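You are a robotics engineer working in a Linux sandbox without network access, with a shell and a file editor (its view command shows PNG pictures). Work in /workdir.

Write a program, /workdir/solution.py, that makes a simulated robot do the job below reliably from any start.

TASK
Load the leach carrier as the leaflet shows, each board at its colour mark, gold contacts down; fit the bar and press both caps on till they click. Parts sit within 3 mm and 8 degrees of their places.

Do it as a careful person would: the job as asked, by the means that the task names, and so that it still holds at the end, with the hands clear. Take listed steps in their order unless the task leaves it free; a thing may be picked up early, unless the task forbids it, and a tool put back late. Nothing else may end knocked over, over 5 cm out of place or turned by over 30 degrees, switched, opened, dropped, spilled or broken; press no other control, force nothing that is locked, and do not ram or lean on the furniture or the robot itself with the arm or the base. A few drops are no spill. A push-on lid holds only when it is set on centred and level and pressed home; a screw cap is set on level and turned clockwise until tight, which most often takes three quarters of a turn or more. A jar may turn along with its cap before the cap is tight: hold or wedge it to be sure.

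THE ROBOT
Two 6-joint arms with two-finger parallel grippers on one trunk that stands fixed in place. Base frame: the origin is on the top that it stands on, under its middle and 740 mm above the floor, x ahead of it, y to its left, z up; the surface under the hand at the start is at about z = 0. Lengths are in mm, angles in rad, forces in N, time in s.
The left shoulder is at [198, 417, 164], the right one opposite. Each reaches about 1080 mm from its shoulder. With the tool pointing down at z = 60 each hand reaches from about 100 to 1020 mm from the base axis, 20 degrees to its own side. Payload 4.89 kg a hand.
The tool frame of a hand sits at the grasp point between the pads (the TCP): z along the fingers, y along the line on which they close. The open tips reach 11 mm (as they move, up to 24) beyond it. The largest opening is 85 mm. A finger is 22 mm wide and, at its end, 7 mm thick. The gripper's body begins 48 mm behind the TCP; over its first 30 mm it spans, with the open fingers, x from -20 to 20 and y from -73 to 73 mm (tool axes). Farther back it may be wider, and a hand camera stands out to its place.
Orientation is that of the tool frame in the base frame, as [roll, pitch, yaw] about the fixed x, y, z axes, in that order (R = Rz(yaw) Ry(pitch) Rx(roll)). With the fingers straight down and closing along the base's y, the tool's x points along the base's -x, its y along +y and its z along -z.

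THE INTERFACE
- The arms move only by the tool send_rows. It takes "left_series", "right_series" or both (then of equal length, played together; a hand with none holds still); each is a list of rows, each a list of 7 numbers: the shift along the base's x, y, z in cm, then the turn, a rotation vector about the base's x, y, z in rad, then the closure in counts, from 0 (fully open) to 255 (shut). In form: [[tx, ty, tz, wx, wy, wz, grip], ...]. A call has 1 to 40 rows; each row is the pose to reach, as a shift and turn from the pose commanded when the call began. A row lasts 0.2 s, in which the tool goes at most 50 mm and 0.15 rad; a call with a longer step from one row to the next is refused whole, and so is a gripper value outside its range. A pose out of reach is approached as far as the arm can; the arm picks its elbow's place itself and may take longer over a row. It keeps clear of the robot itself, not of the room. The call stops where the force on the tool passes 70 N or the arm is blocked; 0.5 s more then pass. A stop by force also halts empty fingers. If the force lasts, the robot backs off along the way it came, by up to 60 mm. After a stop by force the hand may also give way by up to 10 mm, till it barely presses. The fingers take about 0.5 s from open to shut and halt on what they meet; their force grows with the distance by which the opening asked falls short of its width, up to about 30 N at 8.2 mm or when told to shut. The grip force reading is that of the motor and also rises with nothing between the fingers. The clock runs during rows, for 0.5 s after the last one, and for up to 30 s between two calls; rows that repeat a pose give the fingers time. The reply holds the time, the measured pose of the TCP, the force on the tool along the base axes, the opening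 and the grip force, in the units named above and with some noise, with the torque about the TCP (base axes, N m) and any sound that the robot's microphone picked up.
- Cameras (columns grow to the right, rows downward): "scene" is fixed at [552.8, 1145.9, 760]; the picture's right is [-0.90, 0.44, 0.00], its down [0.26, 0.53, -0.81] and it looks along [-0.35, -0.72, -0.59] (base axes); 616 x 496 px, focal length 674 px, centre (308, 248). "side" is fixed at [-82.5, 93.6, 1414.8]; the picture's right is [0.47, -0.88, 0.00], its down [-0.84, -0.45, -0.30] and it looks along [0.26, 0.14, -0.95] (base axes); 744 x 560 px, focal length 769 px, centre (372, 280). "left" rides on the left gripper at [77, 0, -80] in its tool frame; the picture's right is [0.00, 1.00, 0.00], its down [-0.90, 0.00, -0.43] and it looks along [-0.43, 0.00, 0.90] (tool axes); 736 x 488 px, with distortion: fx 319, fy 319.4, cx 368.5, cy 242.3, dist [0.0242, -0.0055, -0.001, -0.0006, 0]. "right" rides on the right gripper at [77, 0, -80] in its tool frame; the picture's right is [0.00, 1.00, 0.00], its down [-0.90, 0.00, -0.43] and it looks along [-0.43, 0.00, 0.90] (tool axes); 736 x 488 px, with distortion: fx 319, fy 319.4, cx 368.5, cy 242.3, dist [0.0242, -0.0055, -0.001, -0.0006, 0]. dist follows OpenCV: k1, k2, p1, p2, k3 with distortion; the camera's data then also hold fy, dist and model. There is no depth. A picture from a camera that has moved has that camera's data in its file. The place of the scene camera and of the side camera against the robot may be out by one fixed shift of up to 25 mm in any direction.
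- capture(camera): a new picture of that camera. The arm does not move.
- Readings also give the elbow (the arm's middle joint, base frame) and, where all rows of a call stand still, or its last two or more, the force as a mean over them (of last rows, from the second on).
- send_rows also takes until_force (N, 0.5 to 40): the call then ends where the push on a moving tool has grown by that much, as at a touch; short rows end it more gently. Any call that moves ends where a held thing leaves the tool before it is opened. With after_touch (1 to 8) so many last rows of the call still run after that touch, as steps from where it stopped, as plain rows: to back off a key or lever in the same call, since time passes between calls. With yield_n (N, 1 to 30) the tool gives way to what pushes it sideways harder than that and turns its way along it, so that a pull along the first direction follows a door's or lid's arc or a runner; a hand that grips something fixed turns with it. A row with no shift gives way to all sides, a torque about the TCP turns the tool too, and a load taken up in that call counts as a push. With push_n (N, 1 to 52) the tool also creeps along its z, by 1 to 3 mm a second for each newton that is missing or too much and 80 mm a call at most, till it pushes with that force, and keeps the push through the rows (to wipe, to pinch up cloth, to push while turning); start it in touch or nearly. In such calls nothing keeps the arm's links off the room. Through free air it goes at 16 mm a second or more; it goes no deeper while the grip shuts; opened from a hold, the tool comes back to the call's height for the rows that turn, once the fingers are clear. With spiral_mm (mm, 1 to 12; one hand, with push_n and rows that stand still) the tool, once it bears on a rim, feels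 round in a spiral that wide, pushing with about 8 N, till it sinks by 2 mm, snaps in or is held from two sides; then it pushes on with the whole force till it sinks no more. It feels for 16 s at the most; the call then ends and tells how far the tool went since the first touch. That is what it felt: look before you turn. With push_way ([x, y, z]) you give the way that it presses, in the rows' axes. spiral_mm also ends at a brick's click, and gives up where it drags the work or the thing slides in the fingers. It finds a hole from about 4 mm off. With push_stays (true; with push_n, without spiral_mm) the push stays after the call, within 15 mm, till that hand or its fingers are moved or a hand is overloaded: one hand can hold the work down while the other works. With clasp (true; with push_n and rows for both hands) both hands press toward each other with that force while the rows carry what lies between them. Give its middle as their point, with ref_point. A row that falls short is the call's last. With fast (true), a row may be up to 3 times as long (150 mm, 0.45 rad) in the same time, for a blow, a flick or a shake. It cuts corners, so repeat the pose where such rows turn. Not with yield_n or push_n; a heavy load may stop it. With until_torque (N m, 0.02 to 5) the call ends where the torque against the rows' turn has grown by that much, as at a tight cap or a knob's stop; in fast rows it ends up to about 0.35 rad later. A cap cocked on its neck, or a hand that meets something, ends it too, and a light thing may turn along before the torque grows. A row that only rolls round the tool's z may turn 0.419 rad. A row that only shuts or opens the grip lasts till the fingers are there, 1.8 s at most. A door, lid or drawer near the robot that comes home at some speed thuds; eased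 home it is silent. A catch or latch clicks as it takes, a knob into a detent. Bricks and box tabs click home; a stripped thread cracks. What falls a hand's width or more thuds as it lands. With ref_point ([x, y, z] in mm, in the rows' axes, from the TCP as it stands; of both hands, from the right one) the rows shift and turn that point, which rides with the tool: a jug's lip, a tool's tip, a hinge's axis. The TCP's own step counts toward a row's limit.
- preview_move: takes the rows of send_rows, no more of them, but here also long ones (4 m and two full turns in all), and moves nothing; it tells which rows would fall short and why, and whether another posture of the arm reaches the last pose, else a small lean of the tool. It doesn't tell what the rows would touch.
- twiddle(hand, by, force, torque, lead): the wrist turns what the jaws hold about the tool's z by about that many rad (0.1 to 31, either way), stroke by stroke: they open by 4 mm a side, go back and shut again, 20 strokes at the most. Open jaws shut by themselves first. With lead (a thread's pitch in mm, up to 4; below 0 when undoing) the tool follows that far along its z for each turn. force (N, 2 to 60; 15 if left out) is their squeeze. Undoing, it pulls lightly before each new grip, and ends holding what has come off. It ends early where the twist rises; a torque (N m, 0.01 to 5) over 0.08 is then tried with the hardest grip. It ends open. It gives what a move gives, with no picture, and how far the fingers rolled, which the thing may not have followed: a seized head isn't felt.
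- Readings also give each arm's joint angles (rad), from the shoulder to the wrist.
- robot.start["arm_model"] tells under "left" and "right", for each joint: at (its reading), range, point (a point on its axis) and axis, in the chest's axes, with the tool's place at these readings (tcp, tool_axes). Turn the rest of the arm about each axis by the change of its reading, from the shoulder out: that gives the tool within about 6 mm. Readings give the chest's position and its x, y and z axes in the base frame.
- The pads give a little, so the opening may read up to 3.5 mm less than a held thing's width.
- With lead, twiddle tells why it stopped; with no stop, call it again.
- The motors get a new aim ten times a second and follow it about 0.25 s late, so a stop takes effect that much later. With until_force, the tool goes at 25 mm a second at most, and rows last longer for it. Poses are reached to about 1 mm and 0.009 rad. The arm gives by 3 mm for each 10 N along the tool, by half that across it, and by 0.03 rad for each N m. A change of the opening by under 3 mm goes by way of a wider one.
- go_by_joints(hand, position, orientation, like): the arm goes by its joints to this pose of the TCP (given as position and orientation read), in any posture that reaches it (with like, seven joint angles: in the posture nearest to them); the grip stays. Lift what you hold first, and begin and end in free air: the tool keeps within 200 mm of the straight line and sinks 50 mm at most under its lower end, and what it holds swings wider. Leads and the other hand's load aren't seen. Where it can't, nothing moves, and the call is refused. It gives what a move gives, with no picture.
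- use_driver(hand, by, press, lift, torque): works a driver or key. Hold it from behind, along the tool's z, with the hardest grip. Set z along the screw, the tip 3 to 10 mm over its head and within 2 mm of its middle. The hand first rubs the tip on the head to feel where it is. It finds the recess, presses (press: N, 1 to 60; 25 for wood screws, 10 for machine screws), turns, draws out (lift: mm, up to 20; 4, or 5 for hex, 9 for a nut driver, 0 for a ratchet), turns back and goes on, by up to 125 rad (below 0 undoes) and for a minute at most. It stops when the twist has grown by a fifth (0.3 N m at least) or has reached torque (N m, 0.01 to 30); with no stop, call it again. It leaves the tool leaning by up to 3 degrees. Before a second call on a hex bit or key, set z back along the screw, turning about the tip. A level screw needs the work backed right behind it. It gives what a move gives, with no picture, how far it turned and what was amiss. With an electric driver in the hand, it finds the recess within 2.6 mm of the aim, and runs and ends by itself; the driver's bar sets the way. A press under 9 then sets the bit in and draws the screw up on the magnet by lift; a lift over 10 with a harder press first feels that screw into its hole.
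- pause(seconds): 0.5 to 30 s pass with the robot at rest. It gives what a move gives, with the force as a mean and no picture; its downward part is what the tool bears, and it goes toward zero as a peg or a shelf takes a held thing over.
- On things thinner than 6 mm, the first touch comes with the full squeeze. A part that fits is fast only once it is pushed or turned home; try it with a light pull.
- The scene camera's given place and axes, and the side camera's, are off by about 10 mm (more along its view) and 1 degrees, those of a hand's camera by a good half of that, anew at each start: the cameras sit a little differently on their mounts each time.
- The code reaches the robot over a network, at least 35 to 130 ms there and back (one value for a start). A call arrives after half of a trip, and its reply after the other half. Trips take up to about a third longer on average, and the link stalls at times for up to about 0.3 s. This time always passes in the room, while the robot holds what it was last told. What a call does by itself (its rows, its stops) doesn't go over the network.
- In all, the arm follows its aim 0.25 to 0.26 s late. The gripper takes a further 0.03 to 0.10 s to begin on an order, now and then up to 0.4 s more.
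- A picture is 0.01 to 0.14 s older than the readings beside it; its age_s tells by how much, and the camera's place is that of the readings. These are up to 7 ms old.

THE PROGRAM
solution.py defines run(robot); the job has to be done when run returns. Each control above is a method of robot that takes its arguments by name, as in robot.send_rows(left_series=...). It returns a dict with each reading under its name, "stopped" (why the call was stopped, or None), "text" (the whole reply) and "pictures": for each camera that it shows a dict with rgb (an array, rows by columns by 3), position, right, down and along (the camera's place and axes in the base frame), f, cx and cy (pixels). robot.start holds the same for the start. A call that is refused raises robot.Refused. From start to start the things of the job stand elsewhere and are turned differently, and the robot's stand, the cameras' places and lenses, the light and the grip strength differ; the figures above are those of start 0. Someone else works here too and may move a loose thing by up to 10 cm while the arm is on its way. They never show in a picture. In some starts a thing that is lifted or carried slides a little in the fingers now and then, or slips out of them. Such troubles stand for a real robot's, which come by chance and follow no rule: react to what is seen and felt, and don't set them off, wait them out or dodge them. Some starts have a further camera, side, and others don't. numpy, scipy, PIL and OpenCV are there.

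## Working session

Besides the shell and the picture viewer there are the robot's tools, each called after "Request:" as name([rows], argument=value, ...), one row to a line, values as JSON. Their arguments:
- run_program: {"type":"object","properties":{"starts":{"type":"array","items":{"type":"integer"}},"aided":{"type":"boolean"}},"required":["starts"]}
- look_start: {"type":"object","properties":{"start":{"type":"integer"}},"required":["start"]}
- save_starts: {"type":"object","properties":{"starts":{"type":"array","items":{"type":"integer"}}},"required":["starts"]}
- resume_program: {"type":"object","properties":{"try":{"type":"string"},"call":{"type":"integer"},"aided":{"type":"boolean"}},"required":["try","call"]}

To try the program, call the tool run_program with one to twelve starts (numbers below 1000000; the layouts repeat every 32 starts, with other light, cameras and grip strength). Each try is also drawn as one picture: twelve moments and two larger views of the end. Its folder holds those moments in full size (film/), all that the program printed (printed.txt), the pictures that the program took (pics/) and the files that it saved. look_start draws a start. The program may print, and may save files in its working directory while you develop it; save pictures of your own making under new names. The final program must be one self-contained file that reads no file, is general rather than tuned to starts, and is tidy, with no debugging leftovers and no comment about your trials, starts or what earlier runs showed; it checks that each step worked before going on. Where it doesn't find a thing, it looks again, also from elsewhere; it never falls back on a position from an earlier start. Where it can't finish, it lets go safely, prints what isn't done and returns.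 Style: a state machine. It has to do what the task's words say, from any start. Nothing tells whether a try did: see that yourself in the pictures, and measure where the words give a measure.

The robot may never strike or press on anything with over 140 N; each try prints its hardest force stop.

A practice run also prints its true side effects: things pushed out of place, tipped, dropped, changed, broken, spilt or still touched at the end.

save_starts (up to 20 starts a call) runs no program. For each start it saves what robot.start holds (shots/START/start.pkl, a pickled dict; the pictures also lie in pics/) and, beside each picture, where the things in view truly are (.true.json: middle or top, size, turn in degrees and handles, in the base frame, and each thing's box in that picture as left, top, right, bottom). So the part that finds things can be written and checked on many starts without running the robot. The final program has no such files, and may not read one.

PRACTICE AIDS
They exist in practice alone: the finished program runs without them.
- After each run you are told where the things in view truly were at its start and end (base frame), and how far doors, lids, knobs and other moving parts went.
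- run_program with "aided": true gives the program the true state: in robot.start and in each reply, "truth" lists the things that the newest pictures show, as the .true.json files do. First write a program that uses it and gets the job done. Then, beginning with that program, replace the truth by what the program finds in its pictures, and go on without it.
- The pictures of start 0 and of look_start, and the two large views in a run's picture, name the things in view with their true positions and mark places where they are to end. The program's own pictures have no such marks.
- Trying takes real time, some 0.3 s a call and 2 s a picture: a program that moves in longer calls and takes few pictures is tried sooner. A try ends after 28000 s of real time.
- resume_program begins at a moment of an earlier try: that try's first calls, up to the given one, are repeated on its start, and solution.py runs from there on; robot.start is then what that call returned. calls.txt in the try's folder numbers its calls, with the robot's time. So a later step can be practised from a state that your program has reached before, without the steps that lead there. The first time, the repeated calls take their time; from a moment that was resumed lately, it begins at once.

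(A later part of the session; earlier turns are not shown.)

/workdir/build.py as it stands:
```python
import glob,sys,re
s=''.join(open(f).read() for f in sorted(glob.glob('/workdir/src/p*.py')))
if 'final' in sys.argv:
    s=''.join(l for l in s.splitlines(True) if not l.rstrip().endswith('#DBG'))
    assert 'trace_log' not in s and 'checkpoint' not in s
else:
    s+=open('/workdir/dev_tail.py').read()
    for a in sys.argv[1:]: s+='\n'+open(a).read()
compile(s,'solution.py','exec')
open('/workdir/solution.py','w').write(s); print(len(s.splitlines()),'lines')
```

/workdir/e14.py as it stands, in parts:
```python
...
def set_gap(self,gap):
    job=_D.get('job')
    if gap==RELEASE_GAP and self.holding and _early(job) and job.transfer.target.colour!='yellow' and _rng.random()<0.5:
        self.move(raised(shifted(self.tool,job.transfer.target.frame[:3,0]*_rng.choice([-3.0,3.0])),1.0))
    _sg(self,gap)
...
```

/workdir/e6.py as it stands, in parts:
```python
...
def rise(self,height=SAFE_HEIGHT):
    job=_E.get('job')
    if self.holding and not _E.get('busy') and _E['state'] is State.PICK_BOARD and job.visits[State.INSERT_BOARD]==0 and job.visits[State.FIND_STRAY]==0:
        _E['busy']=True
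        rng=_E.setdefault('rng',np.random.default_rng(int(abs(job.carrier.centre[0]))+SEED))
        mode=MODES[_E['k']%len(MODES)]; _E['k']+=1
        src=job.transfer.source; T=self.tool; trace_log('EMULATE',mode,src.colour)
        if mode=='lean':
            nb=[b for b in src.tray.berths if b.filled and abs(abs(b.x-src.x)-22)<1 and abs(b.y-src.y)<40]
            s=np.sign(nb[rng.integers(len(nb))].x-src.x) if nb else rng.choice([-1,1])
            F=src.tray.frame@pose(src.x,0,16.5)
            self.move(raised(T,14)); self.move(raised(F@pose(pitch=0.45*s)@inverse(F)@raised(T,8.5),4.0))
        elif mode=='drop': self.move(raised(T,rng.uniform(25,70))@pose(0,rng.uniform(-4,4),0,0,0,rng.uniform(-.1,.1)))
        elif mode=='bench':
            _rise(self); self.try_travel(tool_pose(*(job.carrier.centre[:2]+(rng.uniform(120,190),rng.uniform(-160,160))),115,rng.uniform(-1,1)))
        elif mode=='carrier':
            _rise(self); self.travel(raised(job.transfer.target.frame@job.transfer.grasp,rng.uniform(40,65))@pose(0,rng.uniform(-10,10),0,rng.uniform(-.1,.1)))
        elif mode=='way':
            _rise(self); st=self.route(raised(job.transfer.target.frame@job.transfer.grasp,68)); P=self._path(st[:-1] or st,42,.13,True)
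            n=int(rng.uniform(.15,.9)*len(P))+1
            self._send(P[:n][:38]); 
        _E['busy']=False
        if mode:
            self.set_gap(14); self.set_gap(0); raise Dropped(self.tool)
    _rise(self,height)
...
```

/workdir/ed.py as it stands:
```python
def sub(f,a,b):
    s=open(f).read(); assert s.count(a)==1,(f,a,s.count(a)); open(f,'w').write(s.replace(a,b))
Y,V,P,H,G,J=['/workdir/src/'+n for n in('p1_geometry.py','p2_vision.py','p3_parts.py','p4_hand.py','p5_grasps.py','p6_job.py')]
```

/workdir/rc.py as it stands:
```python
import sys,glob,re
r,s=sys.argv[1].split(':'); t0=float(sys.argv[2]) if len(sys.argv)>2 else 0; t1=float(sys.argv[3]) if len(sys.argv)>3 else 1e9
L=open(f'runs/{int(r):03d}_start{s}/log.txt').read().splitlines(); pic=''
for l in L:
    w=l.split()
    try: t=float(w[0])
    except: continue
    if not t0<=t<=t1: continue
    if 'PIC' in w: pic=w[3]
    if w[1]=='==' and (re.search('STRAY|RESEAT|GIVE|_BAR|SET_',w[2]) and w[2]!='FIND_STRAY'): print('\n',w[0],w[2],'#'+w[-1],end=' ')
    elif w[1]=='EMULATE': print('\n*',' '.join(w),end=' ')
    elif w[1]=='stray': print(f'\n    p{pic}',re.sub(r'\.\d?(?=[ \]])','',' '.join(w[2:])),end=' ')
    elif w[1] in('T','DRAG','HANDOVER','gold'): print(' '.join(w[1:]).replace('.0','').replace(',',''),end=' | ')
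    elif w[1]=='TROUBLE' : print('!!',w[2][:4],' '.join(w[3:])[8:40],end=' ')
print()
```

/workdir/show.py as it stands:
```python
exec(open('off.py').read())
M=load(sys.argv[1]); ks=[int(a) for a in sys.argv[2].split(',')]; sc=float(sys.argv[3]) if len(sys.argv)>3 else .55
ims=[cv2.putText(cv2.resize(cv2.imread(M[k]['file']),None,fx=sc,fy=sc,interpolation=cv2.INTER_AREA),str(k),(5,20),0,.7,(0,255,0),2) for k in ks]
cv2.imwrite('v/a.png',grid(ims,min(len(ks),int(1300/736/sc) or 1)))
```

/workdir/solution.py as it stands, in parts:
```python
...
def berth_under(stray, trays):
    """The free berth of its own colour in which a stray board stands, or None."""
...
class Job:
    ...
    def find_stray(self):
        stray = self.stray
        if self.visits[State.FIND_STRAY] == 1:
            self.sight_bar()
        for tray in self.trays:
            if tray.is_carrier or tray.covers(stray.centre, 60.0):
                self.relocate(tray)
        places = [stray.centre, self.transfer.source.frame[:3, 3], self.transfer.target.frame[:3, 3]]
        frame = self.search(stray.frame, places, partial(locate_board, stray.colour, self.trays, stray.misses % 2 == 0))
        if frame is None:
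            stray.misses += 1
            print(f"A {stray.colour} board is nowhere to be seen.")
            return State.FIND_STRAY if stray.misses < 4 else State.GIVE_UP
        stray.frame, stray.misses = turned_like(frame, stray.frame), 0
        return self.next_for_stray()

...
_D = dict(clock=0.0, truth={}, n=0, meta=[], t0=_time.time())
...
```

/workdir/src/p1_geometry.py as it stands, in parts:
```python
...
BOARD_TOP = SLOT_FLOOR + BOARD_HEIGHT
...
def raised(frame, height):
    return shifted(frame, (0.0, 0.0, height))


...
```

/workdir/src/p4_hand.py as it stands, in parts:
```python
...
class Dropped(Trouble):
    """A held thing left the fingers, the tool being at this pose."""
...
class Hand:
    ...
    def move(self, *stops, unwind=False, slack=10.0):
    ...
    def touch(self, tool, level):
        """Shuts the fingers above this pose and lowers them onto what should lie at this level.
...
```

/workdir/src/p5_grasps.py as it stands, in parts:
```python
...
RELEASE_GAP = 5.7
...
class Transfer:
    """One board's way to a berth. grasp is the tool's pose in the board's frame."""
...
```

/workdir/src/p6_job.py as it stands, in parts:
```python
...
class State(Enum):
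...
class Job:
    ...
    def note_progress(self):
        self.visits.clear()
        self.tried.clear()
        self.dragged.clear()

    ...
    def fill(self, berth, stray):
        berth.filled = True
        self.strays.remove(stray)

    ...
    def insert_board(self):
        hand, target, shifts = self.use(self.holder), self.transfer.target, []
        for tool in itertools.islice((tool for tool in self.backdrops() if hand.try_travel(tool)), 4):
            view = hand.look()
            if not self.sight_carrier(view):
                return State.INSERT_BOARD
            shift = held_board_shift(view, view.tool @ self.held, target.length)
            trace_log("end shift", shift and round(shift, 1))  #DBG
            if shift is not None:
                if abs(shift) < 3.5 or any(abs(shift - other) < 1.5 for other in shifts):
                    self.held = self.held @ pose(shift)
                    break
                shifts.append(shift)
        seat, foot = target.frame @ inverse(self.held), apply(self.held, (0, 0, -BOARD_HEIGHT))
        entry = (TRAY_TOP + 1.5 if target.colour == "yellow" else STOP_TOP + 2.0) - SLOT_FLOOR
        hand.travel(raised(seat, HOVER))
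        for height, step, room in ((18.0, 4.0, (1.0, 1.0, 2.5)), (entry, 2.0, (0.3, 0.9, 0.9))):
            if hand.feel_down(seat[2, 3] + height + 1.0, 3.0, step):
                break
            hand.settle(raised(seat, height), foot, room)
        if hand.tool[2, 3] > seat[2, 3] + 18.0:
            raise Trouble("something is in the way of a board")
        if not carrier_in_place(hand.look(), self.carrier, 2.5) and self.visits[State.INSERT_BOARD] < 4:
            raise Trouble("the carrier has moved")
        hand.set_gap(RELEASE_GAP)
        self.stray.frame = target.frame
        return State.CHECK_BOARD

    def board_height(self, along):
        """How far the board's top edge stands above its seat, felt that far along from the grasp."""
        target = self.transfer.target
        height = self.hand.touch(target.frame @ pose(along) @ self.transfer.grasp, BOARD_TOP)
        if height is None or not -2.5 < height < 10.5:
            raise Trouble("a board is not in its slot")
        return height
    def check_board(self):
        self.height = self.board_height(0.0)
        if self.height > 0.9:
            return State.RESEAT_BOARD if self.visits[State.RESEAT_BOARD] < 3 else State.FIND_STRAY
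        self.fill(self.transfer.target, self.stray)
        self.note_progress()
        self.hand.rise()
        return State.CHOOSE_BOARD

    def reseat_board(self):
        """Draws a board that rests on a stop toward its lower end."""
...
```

View /workdir/v/a.png

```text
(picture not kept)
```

```bash
cd /workdir; cat src/p4_hand.py
```

```text
# ---------------------------------------------------------------------------------------------
# The hands

SAFE_HEIGHT = 115.0
PARK = {"left": tool_pose(150, 180, 640, -0.8), "right": tool_pose(350, -470, 380, 0.0)}
OPEN_GROUND = {"left": (410.0, 340.0), "right": (370.0, -60.0)}
EASY = 3.0
STRAINED = 6.0
TOO_STRAINED = 12.0
ROWS_PER_CALL = 22
GRIPPER_BODY = lattice([-20, 20], [-75, -55, 55, 75], [-48])
GRIPPER_CAMERA = lattice([70, 100], [-25, 25], [-65])


class Dropped(Trouble):
    """A held thing left the fingers, the tool being at this pose."""

    def __init__(self, tool):
        super().__init__("a part slipped out of the fingers")
        self.tool = tool


def viewpoint(target, yaw, height, lean):
    """The tool pose whose camera, facing along yaw, looks at the target from this height."""
    tool = tool_pose(0, 0, 0, yaw, CAMERA_LEAN - lean)
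    back = height * np.tan(lean)
    eye = np.asarray(target, float) + (-back * np.cos(yaw), -back * np.sin(yaw), height)
    return shifted(tool, eye - (tool @ CAMERA_ON_TOOL)[:3, 3])


def leaflet_overlap(tool):
    """How far the gripper or its camera reaches into the room where the leaflet leans."""
    x, y, z = apply(tool, np.r_[GRIPPER_BODY, GRIPPER_CAMERA]).T
    return np.max(np.minimum(x - 0.5 * z - 480.0, 340.0 - np.abs(y - 230.0)), initial=0.0)


class Hand:
    """One arm. Every move is reckoned from the measured pose, so that servo errors don't add up."""

    def __init__(self, robot, name):
        self.robot, self.name = robot, name
        self.handedness = 1 if name == "left" else -1
        self.mount, self.gains = None, 1.0
        self.grip = 0
        self.holding = self.heard_snap = False
        self.picked_at = self.least_gap = None
        self._note(robot.start)

    def _note(self, reply):
        roll, pitch, yaw = reply[self.name + "_orientation"]
        self.tool = pose(*reply[self.name + "_position"], yaw, pitch, roll)
        self.gap = reply[self.name + "_finger_gap"]
        self.push = reply[self.name + "_force"][2]
        self.joints = reply[self.name + "_joint angles"]

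    @property
    def parked(self):
        return np.linalg.norm(self.tool[:3, 3] - PARK[self.name][:3, 3]) < 15

    def eye_at(self, tool):
        return (tool @ CAMERA_ON_TOOL @ twist(self.mount))[:3, 3]

    def look(self):
        picture = self.robot.capture(camera=self.name)["pictures"][self.name]
        return View(picture, self.tool, self.gap, self.mount, self.gains)

    # Judging poses

    def _wrist(self, tool):
        """The wrist's distance from the arm's axis, its height, and the yaw that leaves it unwound."""
        wrist = apply(tool, (0, 0, -WRIST_LENGTH))
        dx, dy = wrist[:2] - ARM_BASE[self.name]
        radius = max(np.hypot(dx, dy), WRIST_OFFSET + 1)
        return radius, wrist[2], np.arctan2(dy, dx) + self.handedness * np.arcsin(WRIST_OFFSET / radius)

    def strain(self, tool):
        """Zero for an easy pose, more as it nears the limits of the arm or the robot's own body."""
        radius, height, neutral = self._wrist(tool)
        stretch = np.hypot(np.sqrt(radius ** 2 - WRIST_OFFSET ** 2) - 100, height - SHOULDER_HEIGHT)
        winding = abs(wrap(heading(tool) - neutral))
        strain = max(0, 250 - radius) / 6 + max(0, stretch - 780) / 5 + max(0, winding - 2.7) * 40 + 0.1 * winding
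        points = apply(tool, [(0, 0, 0), (0, 0, -WRIST_LENGTH), (90, 0, -80)])
        for spot, room in ((ARM_BASE["left"], 170), (ARM_BASE["right"], 170), (MAST, 130)):
            fingers, wrist, camera = (max(0, room - distance(point, spot)) for point in points)
            strain += (max(fingers, wrist) + camera) / 15
        return strain

    def effort(self, tool):
        return self.strain(tool) + leaflet_overlap(tool) / 3

    def _rows(self, poses):
        rows, last = [], np.zeros(3)
        for target in poses:
            turn = turn_between(self.tool, target)
            other_way = turn - 2 * np.pi * unit(turn)
            last = other_way if np.linalg.norm(other_way - last) < np.linalg.norm(turn - last) else turn
            rows.append([*map(float, (target[:3, 3] - self.tool[:3, 3]) / 10), *map(float, last), self.grip])
        return {self.name + "_series": rows}

    def _path(self, stops, step, turn_step, unwind):
        """Poses along straight lines through the stops. With unwind, turns respect the wrist's range."""
        path, start = [], self.tool
        by_joints = self.handedness * (self.joints[6] - self.joints[0])
        start_yaw = by_joints + wrap(heading(start) - by_joints)
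        for end in stops:
            anchor = self._wrist(end)[2] if unwind else start_yaw
            end_yaw = anchor + wrap(heading(end) - anchor)
            upright = pose(yaw=-start_yaw) @ start
            lean = turn_between(upright, pose(yaw=-end_yaw) @ end)
            shift = end[:3, 3] - start[:3, 3]
            count = int(max(np.linalg.norm(shift) / step,
                            (abs(end_yaw - start_yaw) + np.linalg.norm(lean)) / turn_step)) + 1
            for share in np.arange(1, count + 1) / count:
                yaw = start_yaw + share * (end_yaw - start_yaw)
                between = pose(yaw=yaw) @ twist([*share * lean, 0, 0, 0]) @ upright
                between[:3, 3] = start[:3, 3] + share * shift
                path.append(between)
            start, start_yaw = end, end_yaw
        return path

    def _line(self, shift, step):
        """Poses along a shift of the tool, with longer steps than these if one call needs that."""
        return self._path([shifted(self.tool, shift)], max(step, np.linalg.norm(shift) / 35), 1.0, False)

    def can_pass(self, stops, unwind=False):
        try:
            reply = self.robot.preview_move(**self._rows(self._path(stops, 150.0, 0.7, unwind)))
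        except self.robot.Refused:
            return False
        return "fall short" not in reply["text"]

    def route(self, target):
        """Stops that lead to the target above everything on the bench, or None."""
        rise, fall = ([raised(end, SAFE_HEIGHT - end[2, 3])] if end[2, 3] < SAFE_HEIGHT - 25 else []
                      for end in (self.tool, target))
        height = max(self.tool[2, 3], target[2, 3], 200.0)
        for detour in ([], [tool_pose(*OPEN_GROUND[self.name], height, -0.4 * self.handedness)]):
            if self.can_pass([*rise, *detour, *fall, target], unwind=True):
                return [*rise, *detour, *fall, target]
        return None

    # Moving

    def _send(self, poses, **options):
        reply = self.robot.send_rows(**self._rows(poses), **options)
        self._note(reply)
        self.heard_snap |= any(line.startswith("heard") and ("snap" in line or "click" in line)
                               for line in reply["text"].splitlines())
        lost = "left the" in (reply["stopped"] or "")
        if self.holding and (lost or self.gap < self.least_gap):
            self.holding = False
            raise Dropped(self.tool)
        if lost:
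            return self._send(poses, **options)
        if reply["stopped"] and not options:
            raise Trouble(f"the {self.name} arm was stopped: {reply['stopped']}")
        return reply

    def move(self, *stops, unwind=False, slack=10.0):
        path = self._path(stops, 42.0, 0.13, unwind) + 3 * [stops[-1]]
        while path:
            count = len(path) if len(path) <= ROWS_PER_CALL + 3 else ROWS_PER_CALL
            self._send(path[:count])
            path = path[count:]
        if np.linalg.norm(self.tool[:3, 3] - stops[-1][:3, 3]) > slack:
            raise Trouble(f"the {self.name} arm fell short")

    def rise(self, height=SAFE_HEIGHT):
        """Lifts the tool, slanting toward open ground if the arm cannot go straight up."""
        if self.tool[2, 3] < height - 12:
            self.move(raised(self.tool, height - self.tool[2, 3]), slack=np.inf)
        if self.tool[2, 3] < height - 25:
            away = np.array([*OPEN_GROUND[self.name] - self.tool[:2, 3], 0.0])
            self.feel(40.0 * unit(away) + (0, 0, height - self.tool[2, 3]), 3.0, 4.0)
        if self.tool[2, 3] < height - 25:
            raise Trouble(f"the {self.name} arm cannot rise")

    def try_travel(self, target, gap=None):
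        """Goes to the target if there is a way, an empty hand taking this opening as it goes."""
        self.rise()
        stops = self.route(target)
        if stops:
            if gap is not None and not self.holding:
                self.aim_gap(gap)
            self.move(*stops, unwind=True)
        return bool(stops)

    def park(self):
        """Goes out of the other arm's way, by its joints if no straight way is left."""
        park = PARK[self.name]
        if not self.parked and not self.try_travel(park):
            self.rise(SAFE_HEIGHT + 80)
            self._note(self.robot.go_by_joints(hand=self.name, position=park[:3, 3].tolist(),
                                               orientation=Rotation.from_matrix(park[:3, :3]).as_euler("xyz").tolist()))

    def travel(self, target, gap=None):
        if not self.try_travel(target, gap):
            raise Trouble(f"the {self.name} arm finds no way")

    def settle(self, target, point, room):
        """Brings a point that rides with the tool to where the target pose has it, to within room
        along the fingers' width, across them and in height; or until the tool rests on something."""
        level = pose(yaw=heading(target))[:3, :3]
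        for attempt in range(10):
            miss = apply(target, point) - apply(self.tool, point)
            turn = np.linalg.norm(turn_between(self.tool, target))
            if np.all(np.abs(miss @ level) < np.multiply(room, 1 + 0.1 * attempt)) and turn < 0.009 or self.push > 6.0:
                break
            self.move(target if turn > 0.006 else shifted(self.tool, miss))
        trace_log("settled", attempt, np.round((apply(self.tool, point) - apply(target, point)) @ level, 2), np.round(turn_between(self.tool, target) @ level * 1000, 1))  #DBG

    def feel(self, shift, force, step=2.0):
        """Shifts the tool until the force has grown by that much, and tells whether it has."""
        return bool(self._send(self._line(shift, step), until_force=force)["stopped"])

    def feel_down(self, z, force, step=2.0):
        """Lowers the TCP to this level or to a touch, and tells whether it touched."""
        return self.feel((0.0, 0.0, z - self.tool[2, 3]), force, step)

    def advance(self, shift, step):
        """Shifts the tool through what should be free air."""
        if self.feel(shift, 6.0, step):
            raise Trouble("the fingers met something on their way to a part")

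    def wipe(self, shift, force):
        """Shifts the tool while it keeps pressing on what it touches."""
        self._send([self.tool] * 3 + self._line(shift, 1.5), push_n=force)

    def circle_round(self, middle, length, width, force):
        """Presses lightly while the tool goes once round a level oval, longer along the fingers' width."""
        level = pose(*middle[:2], self.tool[2, 3], heading(self.tool))
        spots = apply(level, circle(8 + 2 * round(length)) * (length, width, 0.0))
        path = [shifted(self.tool, spot - self.tool[:3, 3]) for spot in (*spots, spots[0])]
        self._send(path, push_n=force, push_way=[0, 0, -1])

    def aim_gap(self, gap):
        """Sets the opening that the fingers take during the next move."""
        self.grip = int(round(255 * (1 - gap / FULL_GAP)))
        self.holding = False

    def set_gap(self, gap):
        self.aim_gap(gap)
        self._send([self.tool] * 3)

    def grasp(self, least, most, aim=0.0):
        """Shuts the fingers, and opens them again unless what they hold is of the expected thickness."""
        gap = self.gap
        self.set_gap(aim)
        if not least < self.gap < most:
            self.set_gap(gap)
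            raise Trouble("the fingers missed a part")
        self.holding, self.picked_at, self.least_gap = True, self.tool, least - 0.1

    def pinch(self, target, gap, approach, thickness, room=(1.0, 0.7, 2.0)):
        """Feels its way to the target, the last stretch being given by approach, and grasps there."""
        start, way = shifted(target, -np.asarray(approach)), unit(np.asarray(approach))
        self.aim_gap(gap)
        self.advance(start[:3, 3] - self.tool[:3, 3], 5.0)
        self.settle(start, FINGERTIPS, room)
        for _ in range(3):
            left = way @ (target[:3, 3] - self.tool[:3, 3])
            if left > 1.2:
                self.advance(left * way, 2.0)
        self.grasp(*thickness)

    def touch(self, tool, level):
        """Shuts the fingers above this pose and lowers them onto what should lie at this level.
        Gives how much higher it was met, or None if nothing was."""
        touching = raised(tool, level - lowest_tip(tool))
        above = raised(touching, 13.0)
        for _ in range(3):
            self.move(raised(self.tool, max(0.0, level + 13.0 - lowest_tip(self.tool))), above)
            if self.grip < 255:
                self.set_gap(0.0)
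            self.settle(above, FINGERTIPS, (3.0, 1.5, 3.0))
            met = self.feel_down(touching[2, 3] - 4.0, 3.0, 1.5)
            aside = apply(inverse(touching) @ self.tool, FINGERTIPS)[1]
            trace_log("HEIGHT", met, round(lowest_tip(self.tool) - level, 2), round(aside, 1))  #DBG
            if abs(aside) < 2.8:
                break
            above = above @ pose(y=-aside / 2)
        return lowest_tip(self.tool) - level if met else None
```

```bash
cd /workdir; python3 rc.py 52:126 1940 4000 | cut -c1-170 | head -30; echo ======; python3 rc.py 52:7 770 4000 | cut -c1-170 | head -20;  sed -n '/ 76[0-9].[0-9] /,/ 790/p' runs/052_start7/log.txt | cut -c1-150 | head -24; echo =====;  python3 rc.py 52:9 620 4000 | cut -c1-170 | head -50
```

```text
* 1942.3 EMULATE way blue !! PICK 'a part slipped out of the finge 
    p277 [193 222 35] [ 0 0 -73] 0.73 0.95 T blue l [193 221 32] 106 0 [17 47] | 
 1976.1 PINCH_STRAY #1158 
* 2038.2 EMULATE lean blue !! PICK 'a part slipped out of the finge !! FIND 'the right arm fell short') 
 2772.2 GIVE_UP #1669 
======

* 772.2 EMULATE way blue !! PICK 'a part slipped out of the finge 
    p91 [341 224 2] [85 0 75] 2.36 2.58 
    p94 [341 225 1] [-95 -0 75] 1.32 2.53 T blue l [342 223 1] 76 90 [0 2] | 
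 823.1 LIFT_STRAY #494 T blue l [342 223 1] 76 90 [0 2] | 
 839.6 INSPECT_STRAY #502 gold [-0.49 0.35] | T blue l [341 223 89] 77 90 [87 90] | 
 839.6 PASS_STRAY #503 HANDOVER left [370. -60. 135.] [20. 0. 8.] 8 | 
* 910.6 EMULATE lean blue !! PICK 'a part slipped out of the finge 
 1520.5 GIVE_UP #930 
  761.1 #454  mv r 21 [346.2, -471.7, 380.6] F [-0.9, 0.0, 0.8] [-0.01, -0.01, 0.0] gap 0.0 24.3   
  761.1 PLAN left blue [402. 421.] -> -20.0 35.9 cost 0.1 grasp [0. 0. 8.] -0.0
  761.1 == PICK_BOARD after call 456
  765.6 #458  mv l 19 [401.8, 420.4, 105.6] F [0.6, -0.2, 0.2] [0.01, -0.03, -0.05] gap 29.4 0.1   
  765.6 #459 PIC 86 left ['pick_board', 'run']
  765.6 TRUE pick [1.6 0.6 0. ] 0
  765.6 top edge 0.875 [0.4 0.4]
  765.6 top end 2.5
  767.9 #460  mv l 8 [398.8, 420.7, 68.3] F [-0.4, -1.3, 0.6] [-0.02, 0.01, -0.01] gap 5.2 0.1 {'until_force': 6.0}  
  767.9 settled 0 [-0.26  0.52  1.3 ] [ 1.6 -1.   0.2]
  770.9 #461  mv l 12 [398.6, 420.3, 44.6] F [-0.5, -0.2, 0.1] [0.02, 0.01, 0.02] gap 5.2 0.0 {'until_force': 6.0}  
  772.2 #462  mv l 3 [398.6, 420.1, 44.6] F [-0.3, -1.1, -1.2] [-0.03, 0.01, -0.02] gap 2.0 23.6   
  772.2 EMULATE way blue
  773.8 #463  mv l 5 [398.4, 421.4, 116.2] F [-0.4, 0.3, -0.1] [-0.01, 0.01, 0.0] gap 2.0 24.0   
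  773.8 INHAND blue  [-2  1 21] 0 z 80.0
  775.8 #465  mv l 7 [293.3, 186.0, 112.2] F [-0.2, 0.2, 0.2] [0.01, -0.02, 0.0] gap 2.0 24.0   
  775.8 INHAND blue  [-2  0 21] 0 z 76.0
  777.2 #466  mv l 3 [293.5, 186.2, 112.2] F [-0.1, 0.3, 0.0] [0.02, 0.01, 0.0] gap 13.9 0.0   
  778.5 #467  mv l 3 [293.5, 186.2, 112.2] F [0.2, 0.1, 0.3] [0.01, 0.01, 0.0] gap 0.0 24.0   
  778.5 TROUBLE PICK_BOARD Dropped('a part slipped out of the fingers')
  778.5 == CHOOSE_BOARD after call 467
  778.5 == FIND_STRAY after call 467
  782.6 #469  mv l 17 [148.5, 177.8, 641.9] F [0.2, -0.7, -0.2] [-0.01, -0.03, 0.03] gap 85.2 0.1   
  782.6 #470 PIC 87 left ['views', 'overviews']
=====

* 620.4 EMULATE way blue !! PICK 'a part slipped out of the finge 
    p78 [253 249 1] [ 90 -0 -68] 1.43 2.55 
    p81 [253 249 1] [-85 0 -68 ] 2.09 2.54 T blue l [255 248 1] 112 90 [0 2] | 
 669.2 LIFT_STRAY #425 T blue l [255 248 1] 112 90 [0 2] | 
 690.1 INSPECT_STRAY #434 gold [-0.71 0.29] | T blue l [255 247 89] 114 90 [88 90] | 
 690.1 PASS_STRAY #435 HANDOVER right [370. -60. 135.] [20. 0. 8.] 0.7 | !! PASS 'the fingers missed a part') T blue l [371 -73 126] 3 44 [113 139] | 
 715.2 INSPECT_STRAY #448 gold [-0.28 -0.27] | !! INSP 'a part slipped out of the finge 
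    p89 [360 13 4] [-80 0 -75] 2.51 2.68 
    p92 [360 14 3] [-86 -0 -75] 2 2.57 T blue l [358 13 1] 105 90 [0 2] | 
 765.9 LIFT_STRAY #480 T blue l [358 13 1] 105 90 [0 2] | 
 781.2 INSPECT_STRAY #487 gold [-0.72 0.2 ] | T blue l [360 12 88] 102 90 [87 89] | 
 781.2 PASS_STRAY #488 HANDOVER right [370. -60. 135.] [-20. -0. 8.] 1.2 | 
* 851.7 EMULATE lean blue !! PICK 'a part slipped out of the finge 
    p103 [264 411 33] [33 0 0 ] 1.31 2.06 T blue l [265 411 31] -1 29 [17 44] | 
 891.3 PINCH_STRAY #552 T blue l [265 411 31] -1 29 [17 44] | 
 914.5 LAY_STRAY #567 
    p108 [170 266 1] [-91 0 -85] 2.38 2.55 T blue l [171 266 1] 95 90 [0 2] | 
 944.9 LIFT_STRAY #585 T blue l [171 266 1] 95 90 [0 2] | 
 967.0 INSPECT_STRAY #594 gold [-0.52 0.27] | T blue l [170 267 87] 95 90 [86 89] | 
 967.0 PASS_STRAY #595 HANDOVER right [370. -60. 135.] [-20. -0. 8.] 1.2 | 
* 1027.5 EMULATE carrier blue !! PICK 'a part slipped out of the finge 
    p118 [311 112 35] [ -0 0 -66] 0.85 1.09 T blue l [312 112 32] 115 0 [17 47] | 
 1057.4 PINCH_STRAY #653 
* 1099.3 EMULATE drop blue !! PICK 'a part slipped out of the finge 
    p128 [229 -21 27] [ 0 -0 -0] 0.72 0.9 
* 1189.9 EMULATE way blue !! PICK 'a part slipped out of the finge 
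    p137 [274 124 29 ] [-44 0 -66] 0.94 1.75 T blue l [272 122 28] 112 41 [16 40] | 
 1218.8 RIGHT_STRAY #766 !! RIGH 'the fingers missed a part') 
    p142 [274 125 28] [-44 0 -66] 0.86 1.7 T blue l [272 122 28] 112 41 [16 40] | 
 1249.9 RIGHT_STRAY #788 !! RIGH 'the fingers missed a part') 
    p147 [275 125 28] [-43 0 -67] 0.92 1.69 T blue l [274 123 28] 112 41 [16 40] | 
 1280.9 RIGHT_STRAY #810 
    p152 [262 118 31] [ 10 0 -66 ] 0.07 0.62 
    p177 [247 115 10] [ -7 0 -67] 0.05 0.09 
    p202 [249 110 10] [ -6 -0 -67] 0.05 0.1 
    p227 [241 129 9] [ -7 0 -67] 0.03 0.09 
 1835.3 GIVE_UP #1156 
```

```bash
cd /workdir; sed -n '/ 910.6 EMULATE/,/ 935/p' runs/052_start7/log.txt | cut -c1-150 | head -12; echo;  sed -n '/ 2038.2 EMULATE/,/ 2060/p' runs/052_start126/log.txt | cut -c1-150 | head -12; echo; sed -n '/ 1218.8 == RIGHT/,/TROUBLE/p' runs/052_start9/log.txt | cut -c1-170;  sed -n '/ 1280.9 == RIGHT/,/stray \[/p' runs/052_start9/log.txt | cut -c1-170 | grep -v "85\.[0-9] 0"; python3 show.py 52:9 137,148,150,151,152 0.55
```

```text
  910.6 EMULATE lean blue
  912.2 #550  mv r 4 [327.7, 415.6, 59.2] F [0.9, -0.4, 0.4] [0.02, 0.01, 0.0] gap 1.9 23.4   
  912.2 INHAND blue  [ 0  0 22] 0 z 22.0
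  914.1 #551  mv r 7 [329.5, 399.1, 54.2] F [1.0, 0.8, 0.6] [0.0, 0.0, -0.04] gap 1.9 23.9   
  914.1 INHAND blue  [ 0  0 22] 25 z 20.0
  915.5 #552  mv r 3 [329.4, 399.8, 55.9] F [-0.8, 2.7, 2.5] [-0.02, 0.0, 0.01] gap 13.8 0.0   
  916.8 #553  mv r 3 [329.3, 399.0, 55.2] F [-0.8, -0.1, 3.6] [-0.01, -0.06, 0.05] gap 3.1 25.3   
  916.8 TROUBLE PICK_BOARD Dropped('a part slipped out of the fingers')
  916.8 == CHOOSE_BOARD after call 553
  916.8 == FIND_STRAY after call 553
  918.4 #554  mv r 5 [330.4, 398.3, 112.7] F [0.8, 0.6, 0.1] [-0.01, -0.02, 0.01] gap 2.6 24.3   
  924.0 #556  mv r 25 [350.3, -468.1, 381.8] F [-0.1, 0.1, 0.2] [-0.01, -0.02, 0.03] gap 2.6 23.7   

 2038.2 EMULATE lean blue
 2039.5 #1197  mv r 4 [285.4, 409.8, 59.2] F [1.0, 0.7, -0.1] [0.03, -0.01, 0.04] gap 2.0 31.4   
 2039.5 INHAND blue  [ 0  0 23] 0 z 21.0
 2041.5 #1198  mv r 7 [287.7, 393.5, 55.5] F [0.7, -0.4, -0.1] [-0.04, 0.0, 0.01] gap 2.0 31.8   
 2041.5 INHAND blue  [ 0  0 23] 26 z 21.0
 2042.9 #1199  mv r 3 [287.3, 393.9, 56.4] F [-0.9, 1.7, 2.3] [0.02, 0.04, 0.0] gap 13.6 0.1   
 2044.3 #1200  mv r 3 [287.5, 393.5, 56.2] F [0.3, -0.7, 3.2] [0.0, -0.08, 0.2] gap 2.9 32.5   
 2044.3 TROUBLE PICK_BOARD Dropped('a part slipped out of the fingers')
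 2044.3 == CHOOSE_BOARD after call 1200
 2044.3 == FIND_STRAY after call 1200
 2045.9 #1201  mv r 5 [288.2, 392.7, 113.4] F [0.3, -0.3, -0.9] [-0.01, 0.0, 0.01] gap 2.5 31.3   
 2050.9 #1203  mv r 22 [333.0, -263.1, 312.8] F [0.0, 0.2, 0.1] [0.01, 0.01, -0.01] gap 2.5 31.2   

 1218.8 == RIGHT_STRAY after call 766
 1224.9 #769  mv l 19 [279.4, 123.8, 119.0] F [-0.2, -0.8, 1.2] [0.02, 0.02, -0.01] gap 30.2 0.0   
 1224.9 #770 PIC 138 left ['right_stray', 'run']
 1224.9 top edge 0.25 [-0.4 -0.4]
 1227.7 #771  mv l 11 [280.4, 123.7, 66.9] F [0.6, 0.5, -0.1] [0.01, -0.01, 0.0] gap 14.6 0.0 {'until_force': 6.0}  
 1227.7 settled 0 [ 0.27  0.1  -0.1 ] [-3.6  2.   3.7]
 1229.3 #772  mv l 5 [280.5, 123.8, 58.3] F [1.0, 0.5, 1.0] [-0.02, 0.0, 0.02] gap 14.6 0.0 {'until_force': 6.0}  
 1230.8 #773  mv l 3 [278.9, 123.2, 59.3] F [-3.8, -2.1, 3.1] [-0.02, 0.27, 0.03] gap 5.2 42.7   
 1233.0 #774  mv l 3 [278.5, 122.6, 60.2] F [-0.8, 0.1, 0.6] [0.02, 0.01, -0.01] gap 14.6 0.0   
 1233.0 TROUBLE RIGHT_STRAY Trouble('the fingers missed a part')
 1280.9 == RIGHT_STRAY after call 810
 1286.5 #813  mv l 16 [299.7, 80.2, 118.6] F [0.3, 0.7, 0.8] [0.0, -0.02, 0.02] gap 30.1 0.0   
 1286.5 #814 PIC 148 left ['right_stray', 'run']
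 1286.5 top edge 0.3333333333333333 [-0.2 -0.2]
 1289.3 #815  mv l 11 [300.6, 81.2, 66.6] F [0.1, -0.2, -0.8] [0.0, 0.03, -0.03] gap 14.4 0.0 {'until_force': 6.0}  
 1290.7 #816  mv l 4 [299.9, 79.1, 67.8] F [0.5, -0.4, 0.3] [0.0, -0.01, 0.0] gap 14.4 0.0   
 1290.7 settled 1 [ 1.   -0.39  0.8 ] [ 3.6 -2.   4.4]
 1292.3 #817  mv l 5 [299.5, 78.9, 58.4] F [-0.4, 0.0, 0.1] [-0.02, 0.0, -0.01] gap 14.4 0.1 {'until_force': 6.0}  
 1293.6 #818  mv l 3 [299.5, 78.9, 58.4] F [-0.1, 0.7, 0.0] [0.03, -0.01, 0.03] gap 2.2 38.3   
 1295.0 #819  mv l 4 [299.4, 79.0, 68.6] F [-0.1, 0.4, -1.1] [0.0, -0.01, -0.04] gap 2.0 38.6   
 1295.0 INHAND blue  [26  0 36] 4 z 18.0
 1298.0 #820  mv l 12 [282.8, 73.3, 82.3] F [0.2, 0.0, 0.0] [0.0, 0.0, 0.0] gap 2.0 38.6 {'until_force': 3.0}  
 1298.0 INHAND blue  [25  1 35] 3 z 32.0
 1299.3 #821  mv l 4 [298.8, 78.4, 83.4] F [0.2, 0.8, -0.7] [-0.02, 0.03, -0.01] gap 2.0 38.5   
 1299.3 INHAND blue  [25  1 35] 3 z 33.0
 1300.7 #822  mv l 4 [299.2, 79.1, 69.3] F [-0.3, 0.0, 0.2] [-0.02, -0.03, -0.01] gap 2.0 38.9   
 1300.7 INHAND blue  [26  1 35] 3 z 19.0
 1300.7 settled 1 [-0.3 -0.2 -0.1] [0. 0. 0.]
 1301.9 #823  mv l 5 [299.4, 78.9, 66.9] F [0.3, 0.5, 0.0] [0.05, 0.01, -0.01] gap 2.0 38.6 {'until_force': 2.0} stopped in row 3 (left hand): the force on the tool chang
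 1301.9 INHAND blue  [26  1 36] 3 z 16.0
 1303.1 #824  mv l 3 [299.4, 78.9, 66.8] F [-0.1, 0.4, 0.4] [-0.01, -0.03, -0.02] gap 6.6 0.0   
 1304.6 #825  mv l 5 [300.0, 78.7, 73.9] F [0.3, -1.6, -0.2] [0.0, -0.02, 0.0] gap 6.6 0.0   
 1306.0 #826  mv l 3 [300.0, 78.7, 73.9] F [-0.1, 0.1, 0.7] [0.04, 0.02, 0.03] gap 0.0 36.2   
 1306.0 settled 0 [ 0.37  0.39 -1.12] [0. 0. 0.]
 1308.9 #827  mv l 11 [300.8, 78.6, 61.8] F [-1.0, -0.4, 0.3] [-0.02, 0.03, 0.0] gap 0.0 36.2 {'until_force': 3.0} stopped in row 11 (left hand): the force on the tool ch
 1308.9 HEIGHT True -0.22 1.1
 1310.5 #828  mv l 5 [300.1, 77.5, 115.4] F [0.5, 0.4, -0.6] [0.04, -0.01, 0.04] gap 0.0 36.2   
 1310.5 == CHOOSE_BOARD after call 828
 1310.5 == FIND_STRAY after call 828
 1312.3 #831 PIC 149 left ['views', 'relocate']
 1312.3 spot 1.79 [278.  136.8] -157.5
 1312.3 fit [276.44 137.45] 22.48 [('rail', 104, 1.0), ('red end', 19, 1.0), ('green end', 19, 1.0), ('slot', 114, 0.9)]
 1314.4 #834 PIC 150 left ['views', 'views_around']
 1318.7 #837 PIC 151 left ['views', 'views_around']
 1325.6 #841 PIC 152 left ['views', 'views_around']
 1325.6 stray [262.9 118.4  31.6] [ 10.5   0.  -66. ] 0.07 0.62
```

View /workdir/v/a.png

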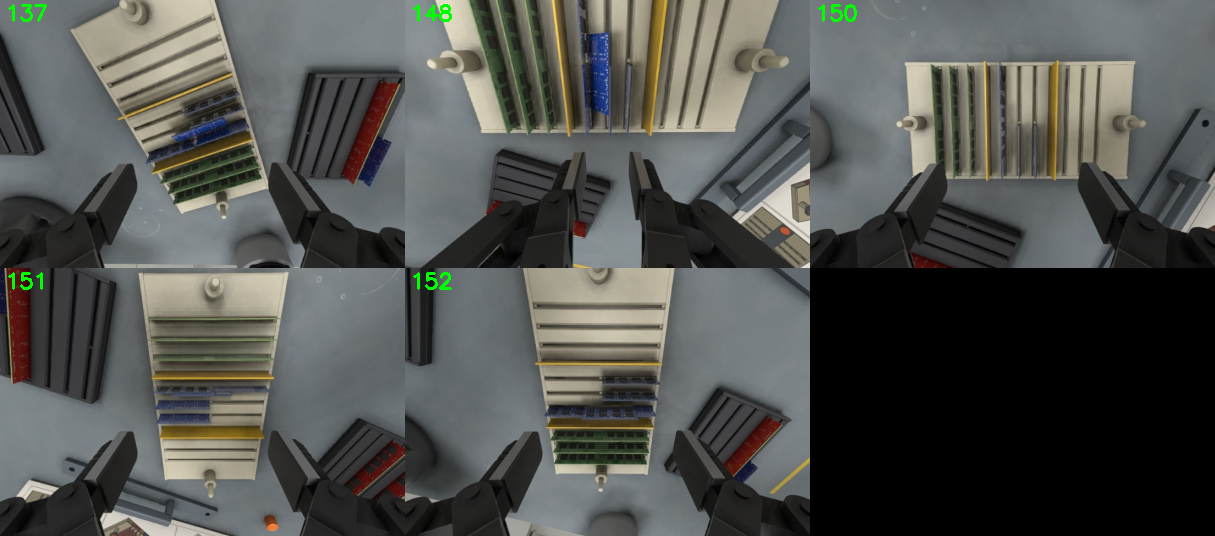

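```bash
cd /workdir; cp -r src src_old52; python3 - <<'E'
from ed import *
sub(J,'''        hand.set_gap(RELEASE_GAP)
        height = hand.touch(gripped, BOARD_TOP)
        if height is not None and abs(height) < (0.9 if prop.tray.is_carrier else 4.0):
            self.fill(prop, self.stray)
        hand.rise()
        return State.CHOOSE_BOARD
''','''        hand.set_gap(RELEASE_GAP)
        if prop.tray.is_carrier:
            self.transfer = Transfer(hand, prop, prop, grasp)
            return State.CHECK_BOARD
        height = hand.touch(gripped, BOARD_TOP)
        if height is not None and abs(height) < 4.0:
            self.fill(prop, self.stray)
        hand.rise()
        return State.CHOOSE_BOARD
''')
sub(J,'''        self.fill(self.transfer.target, self.stray)
        self.note_progress()
        self.hand.rise()
''','''        self.fill(self.transfer.target, self.stray)
        del self.visits[State.CHECK_BOARD], self.visits[State.RESEAT_BOARD]
        if all(stray.colour != self.stray.colour for stray in self.strays):
            self.note_progress()
        self.hand.rise()
''')
E
sed -n '/def search_state/,/def recover/p' src/p6_job.py
python3 - <<'E'
s=open('/workdir/e6.py').read()
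s=s.replace("self.set_gap(14); self.set_gap(0); raise Dropped(self.tool)","self.set_gap(14); T=self.tool\n            if mode=='lean': self.move(raised(T,45))\n            self.set_gap(0); raise Dropped(T)")
open('/workdir/e6.py','w').write(s)
E
grep -n "clears_posts" src/*.py
```

```text
    def search_state(self):
        """The state that goes for the next part when the hands are empty."""
        if self.loading:
            return State.CHOOSE_BOARD
        return State.SEEK_CAP if self.carrier.bar_fitted else State.FIND_BAR

    def recover(self, state, trouble):
src/p5_grasps.py:63:def clears_posts(tool, carrier):
src/p5_grasps.py:75:            if max(efforts) < TOO_STRAINED and clears_posts(target.frame @ grasp, target.tray):
src/p6_job.py:561:        tool = self.easiest([tool for tool in tools if not prop.tray.is_carrier or clears_posts(tool, prop.tray)],
```

```bash
cd /workdir; python3 - <<'E'
from ed import *
sub(J,'''        stray = self.stray
        if self.visits[State.FIND_STRAY] == 1:
''','''        stray = self.stray
        # The search can tell only one board apart; the seat of any other is checked later.
        for other in [other for other in self.strays if other is not stray and not other.toppled]:
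            if berth := berth_under(other, self.trays):
                self.fill(berth, other)
        if self.visits[State.FIND_STRAY] == 1:
''')
E
cat > m1.py <<'E'
MODES=[None]*2+['way','drop','carrier','way','lean','carrier','drop','way','carrier','bench','way','drop']+[None]*9; SEED=3
_D['cap']=2200
E
python3 build.py e6.py m1.py; wc -l solution.py
```

```text
2753 lines
2753 solution.py
```

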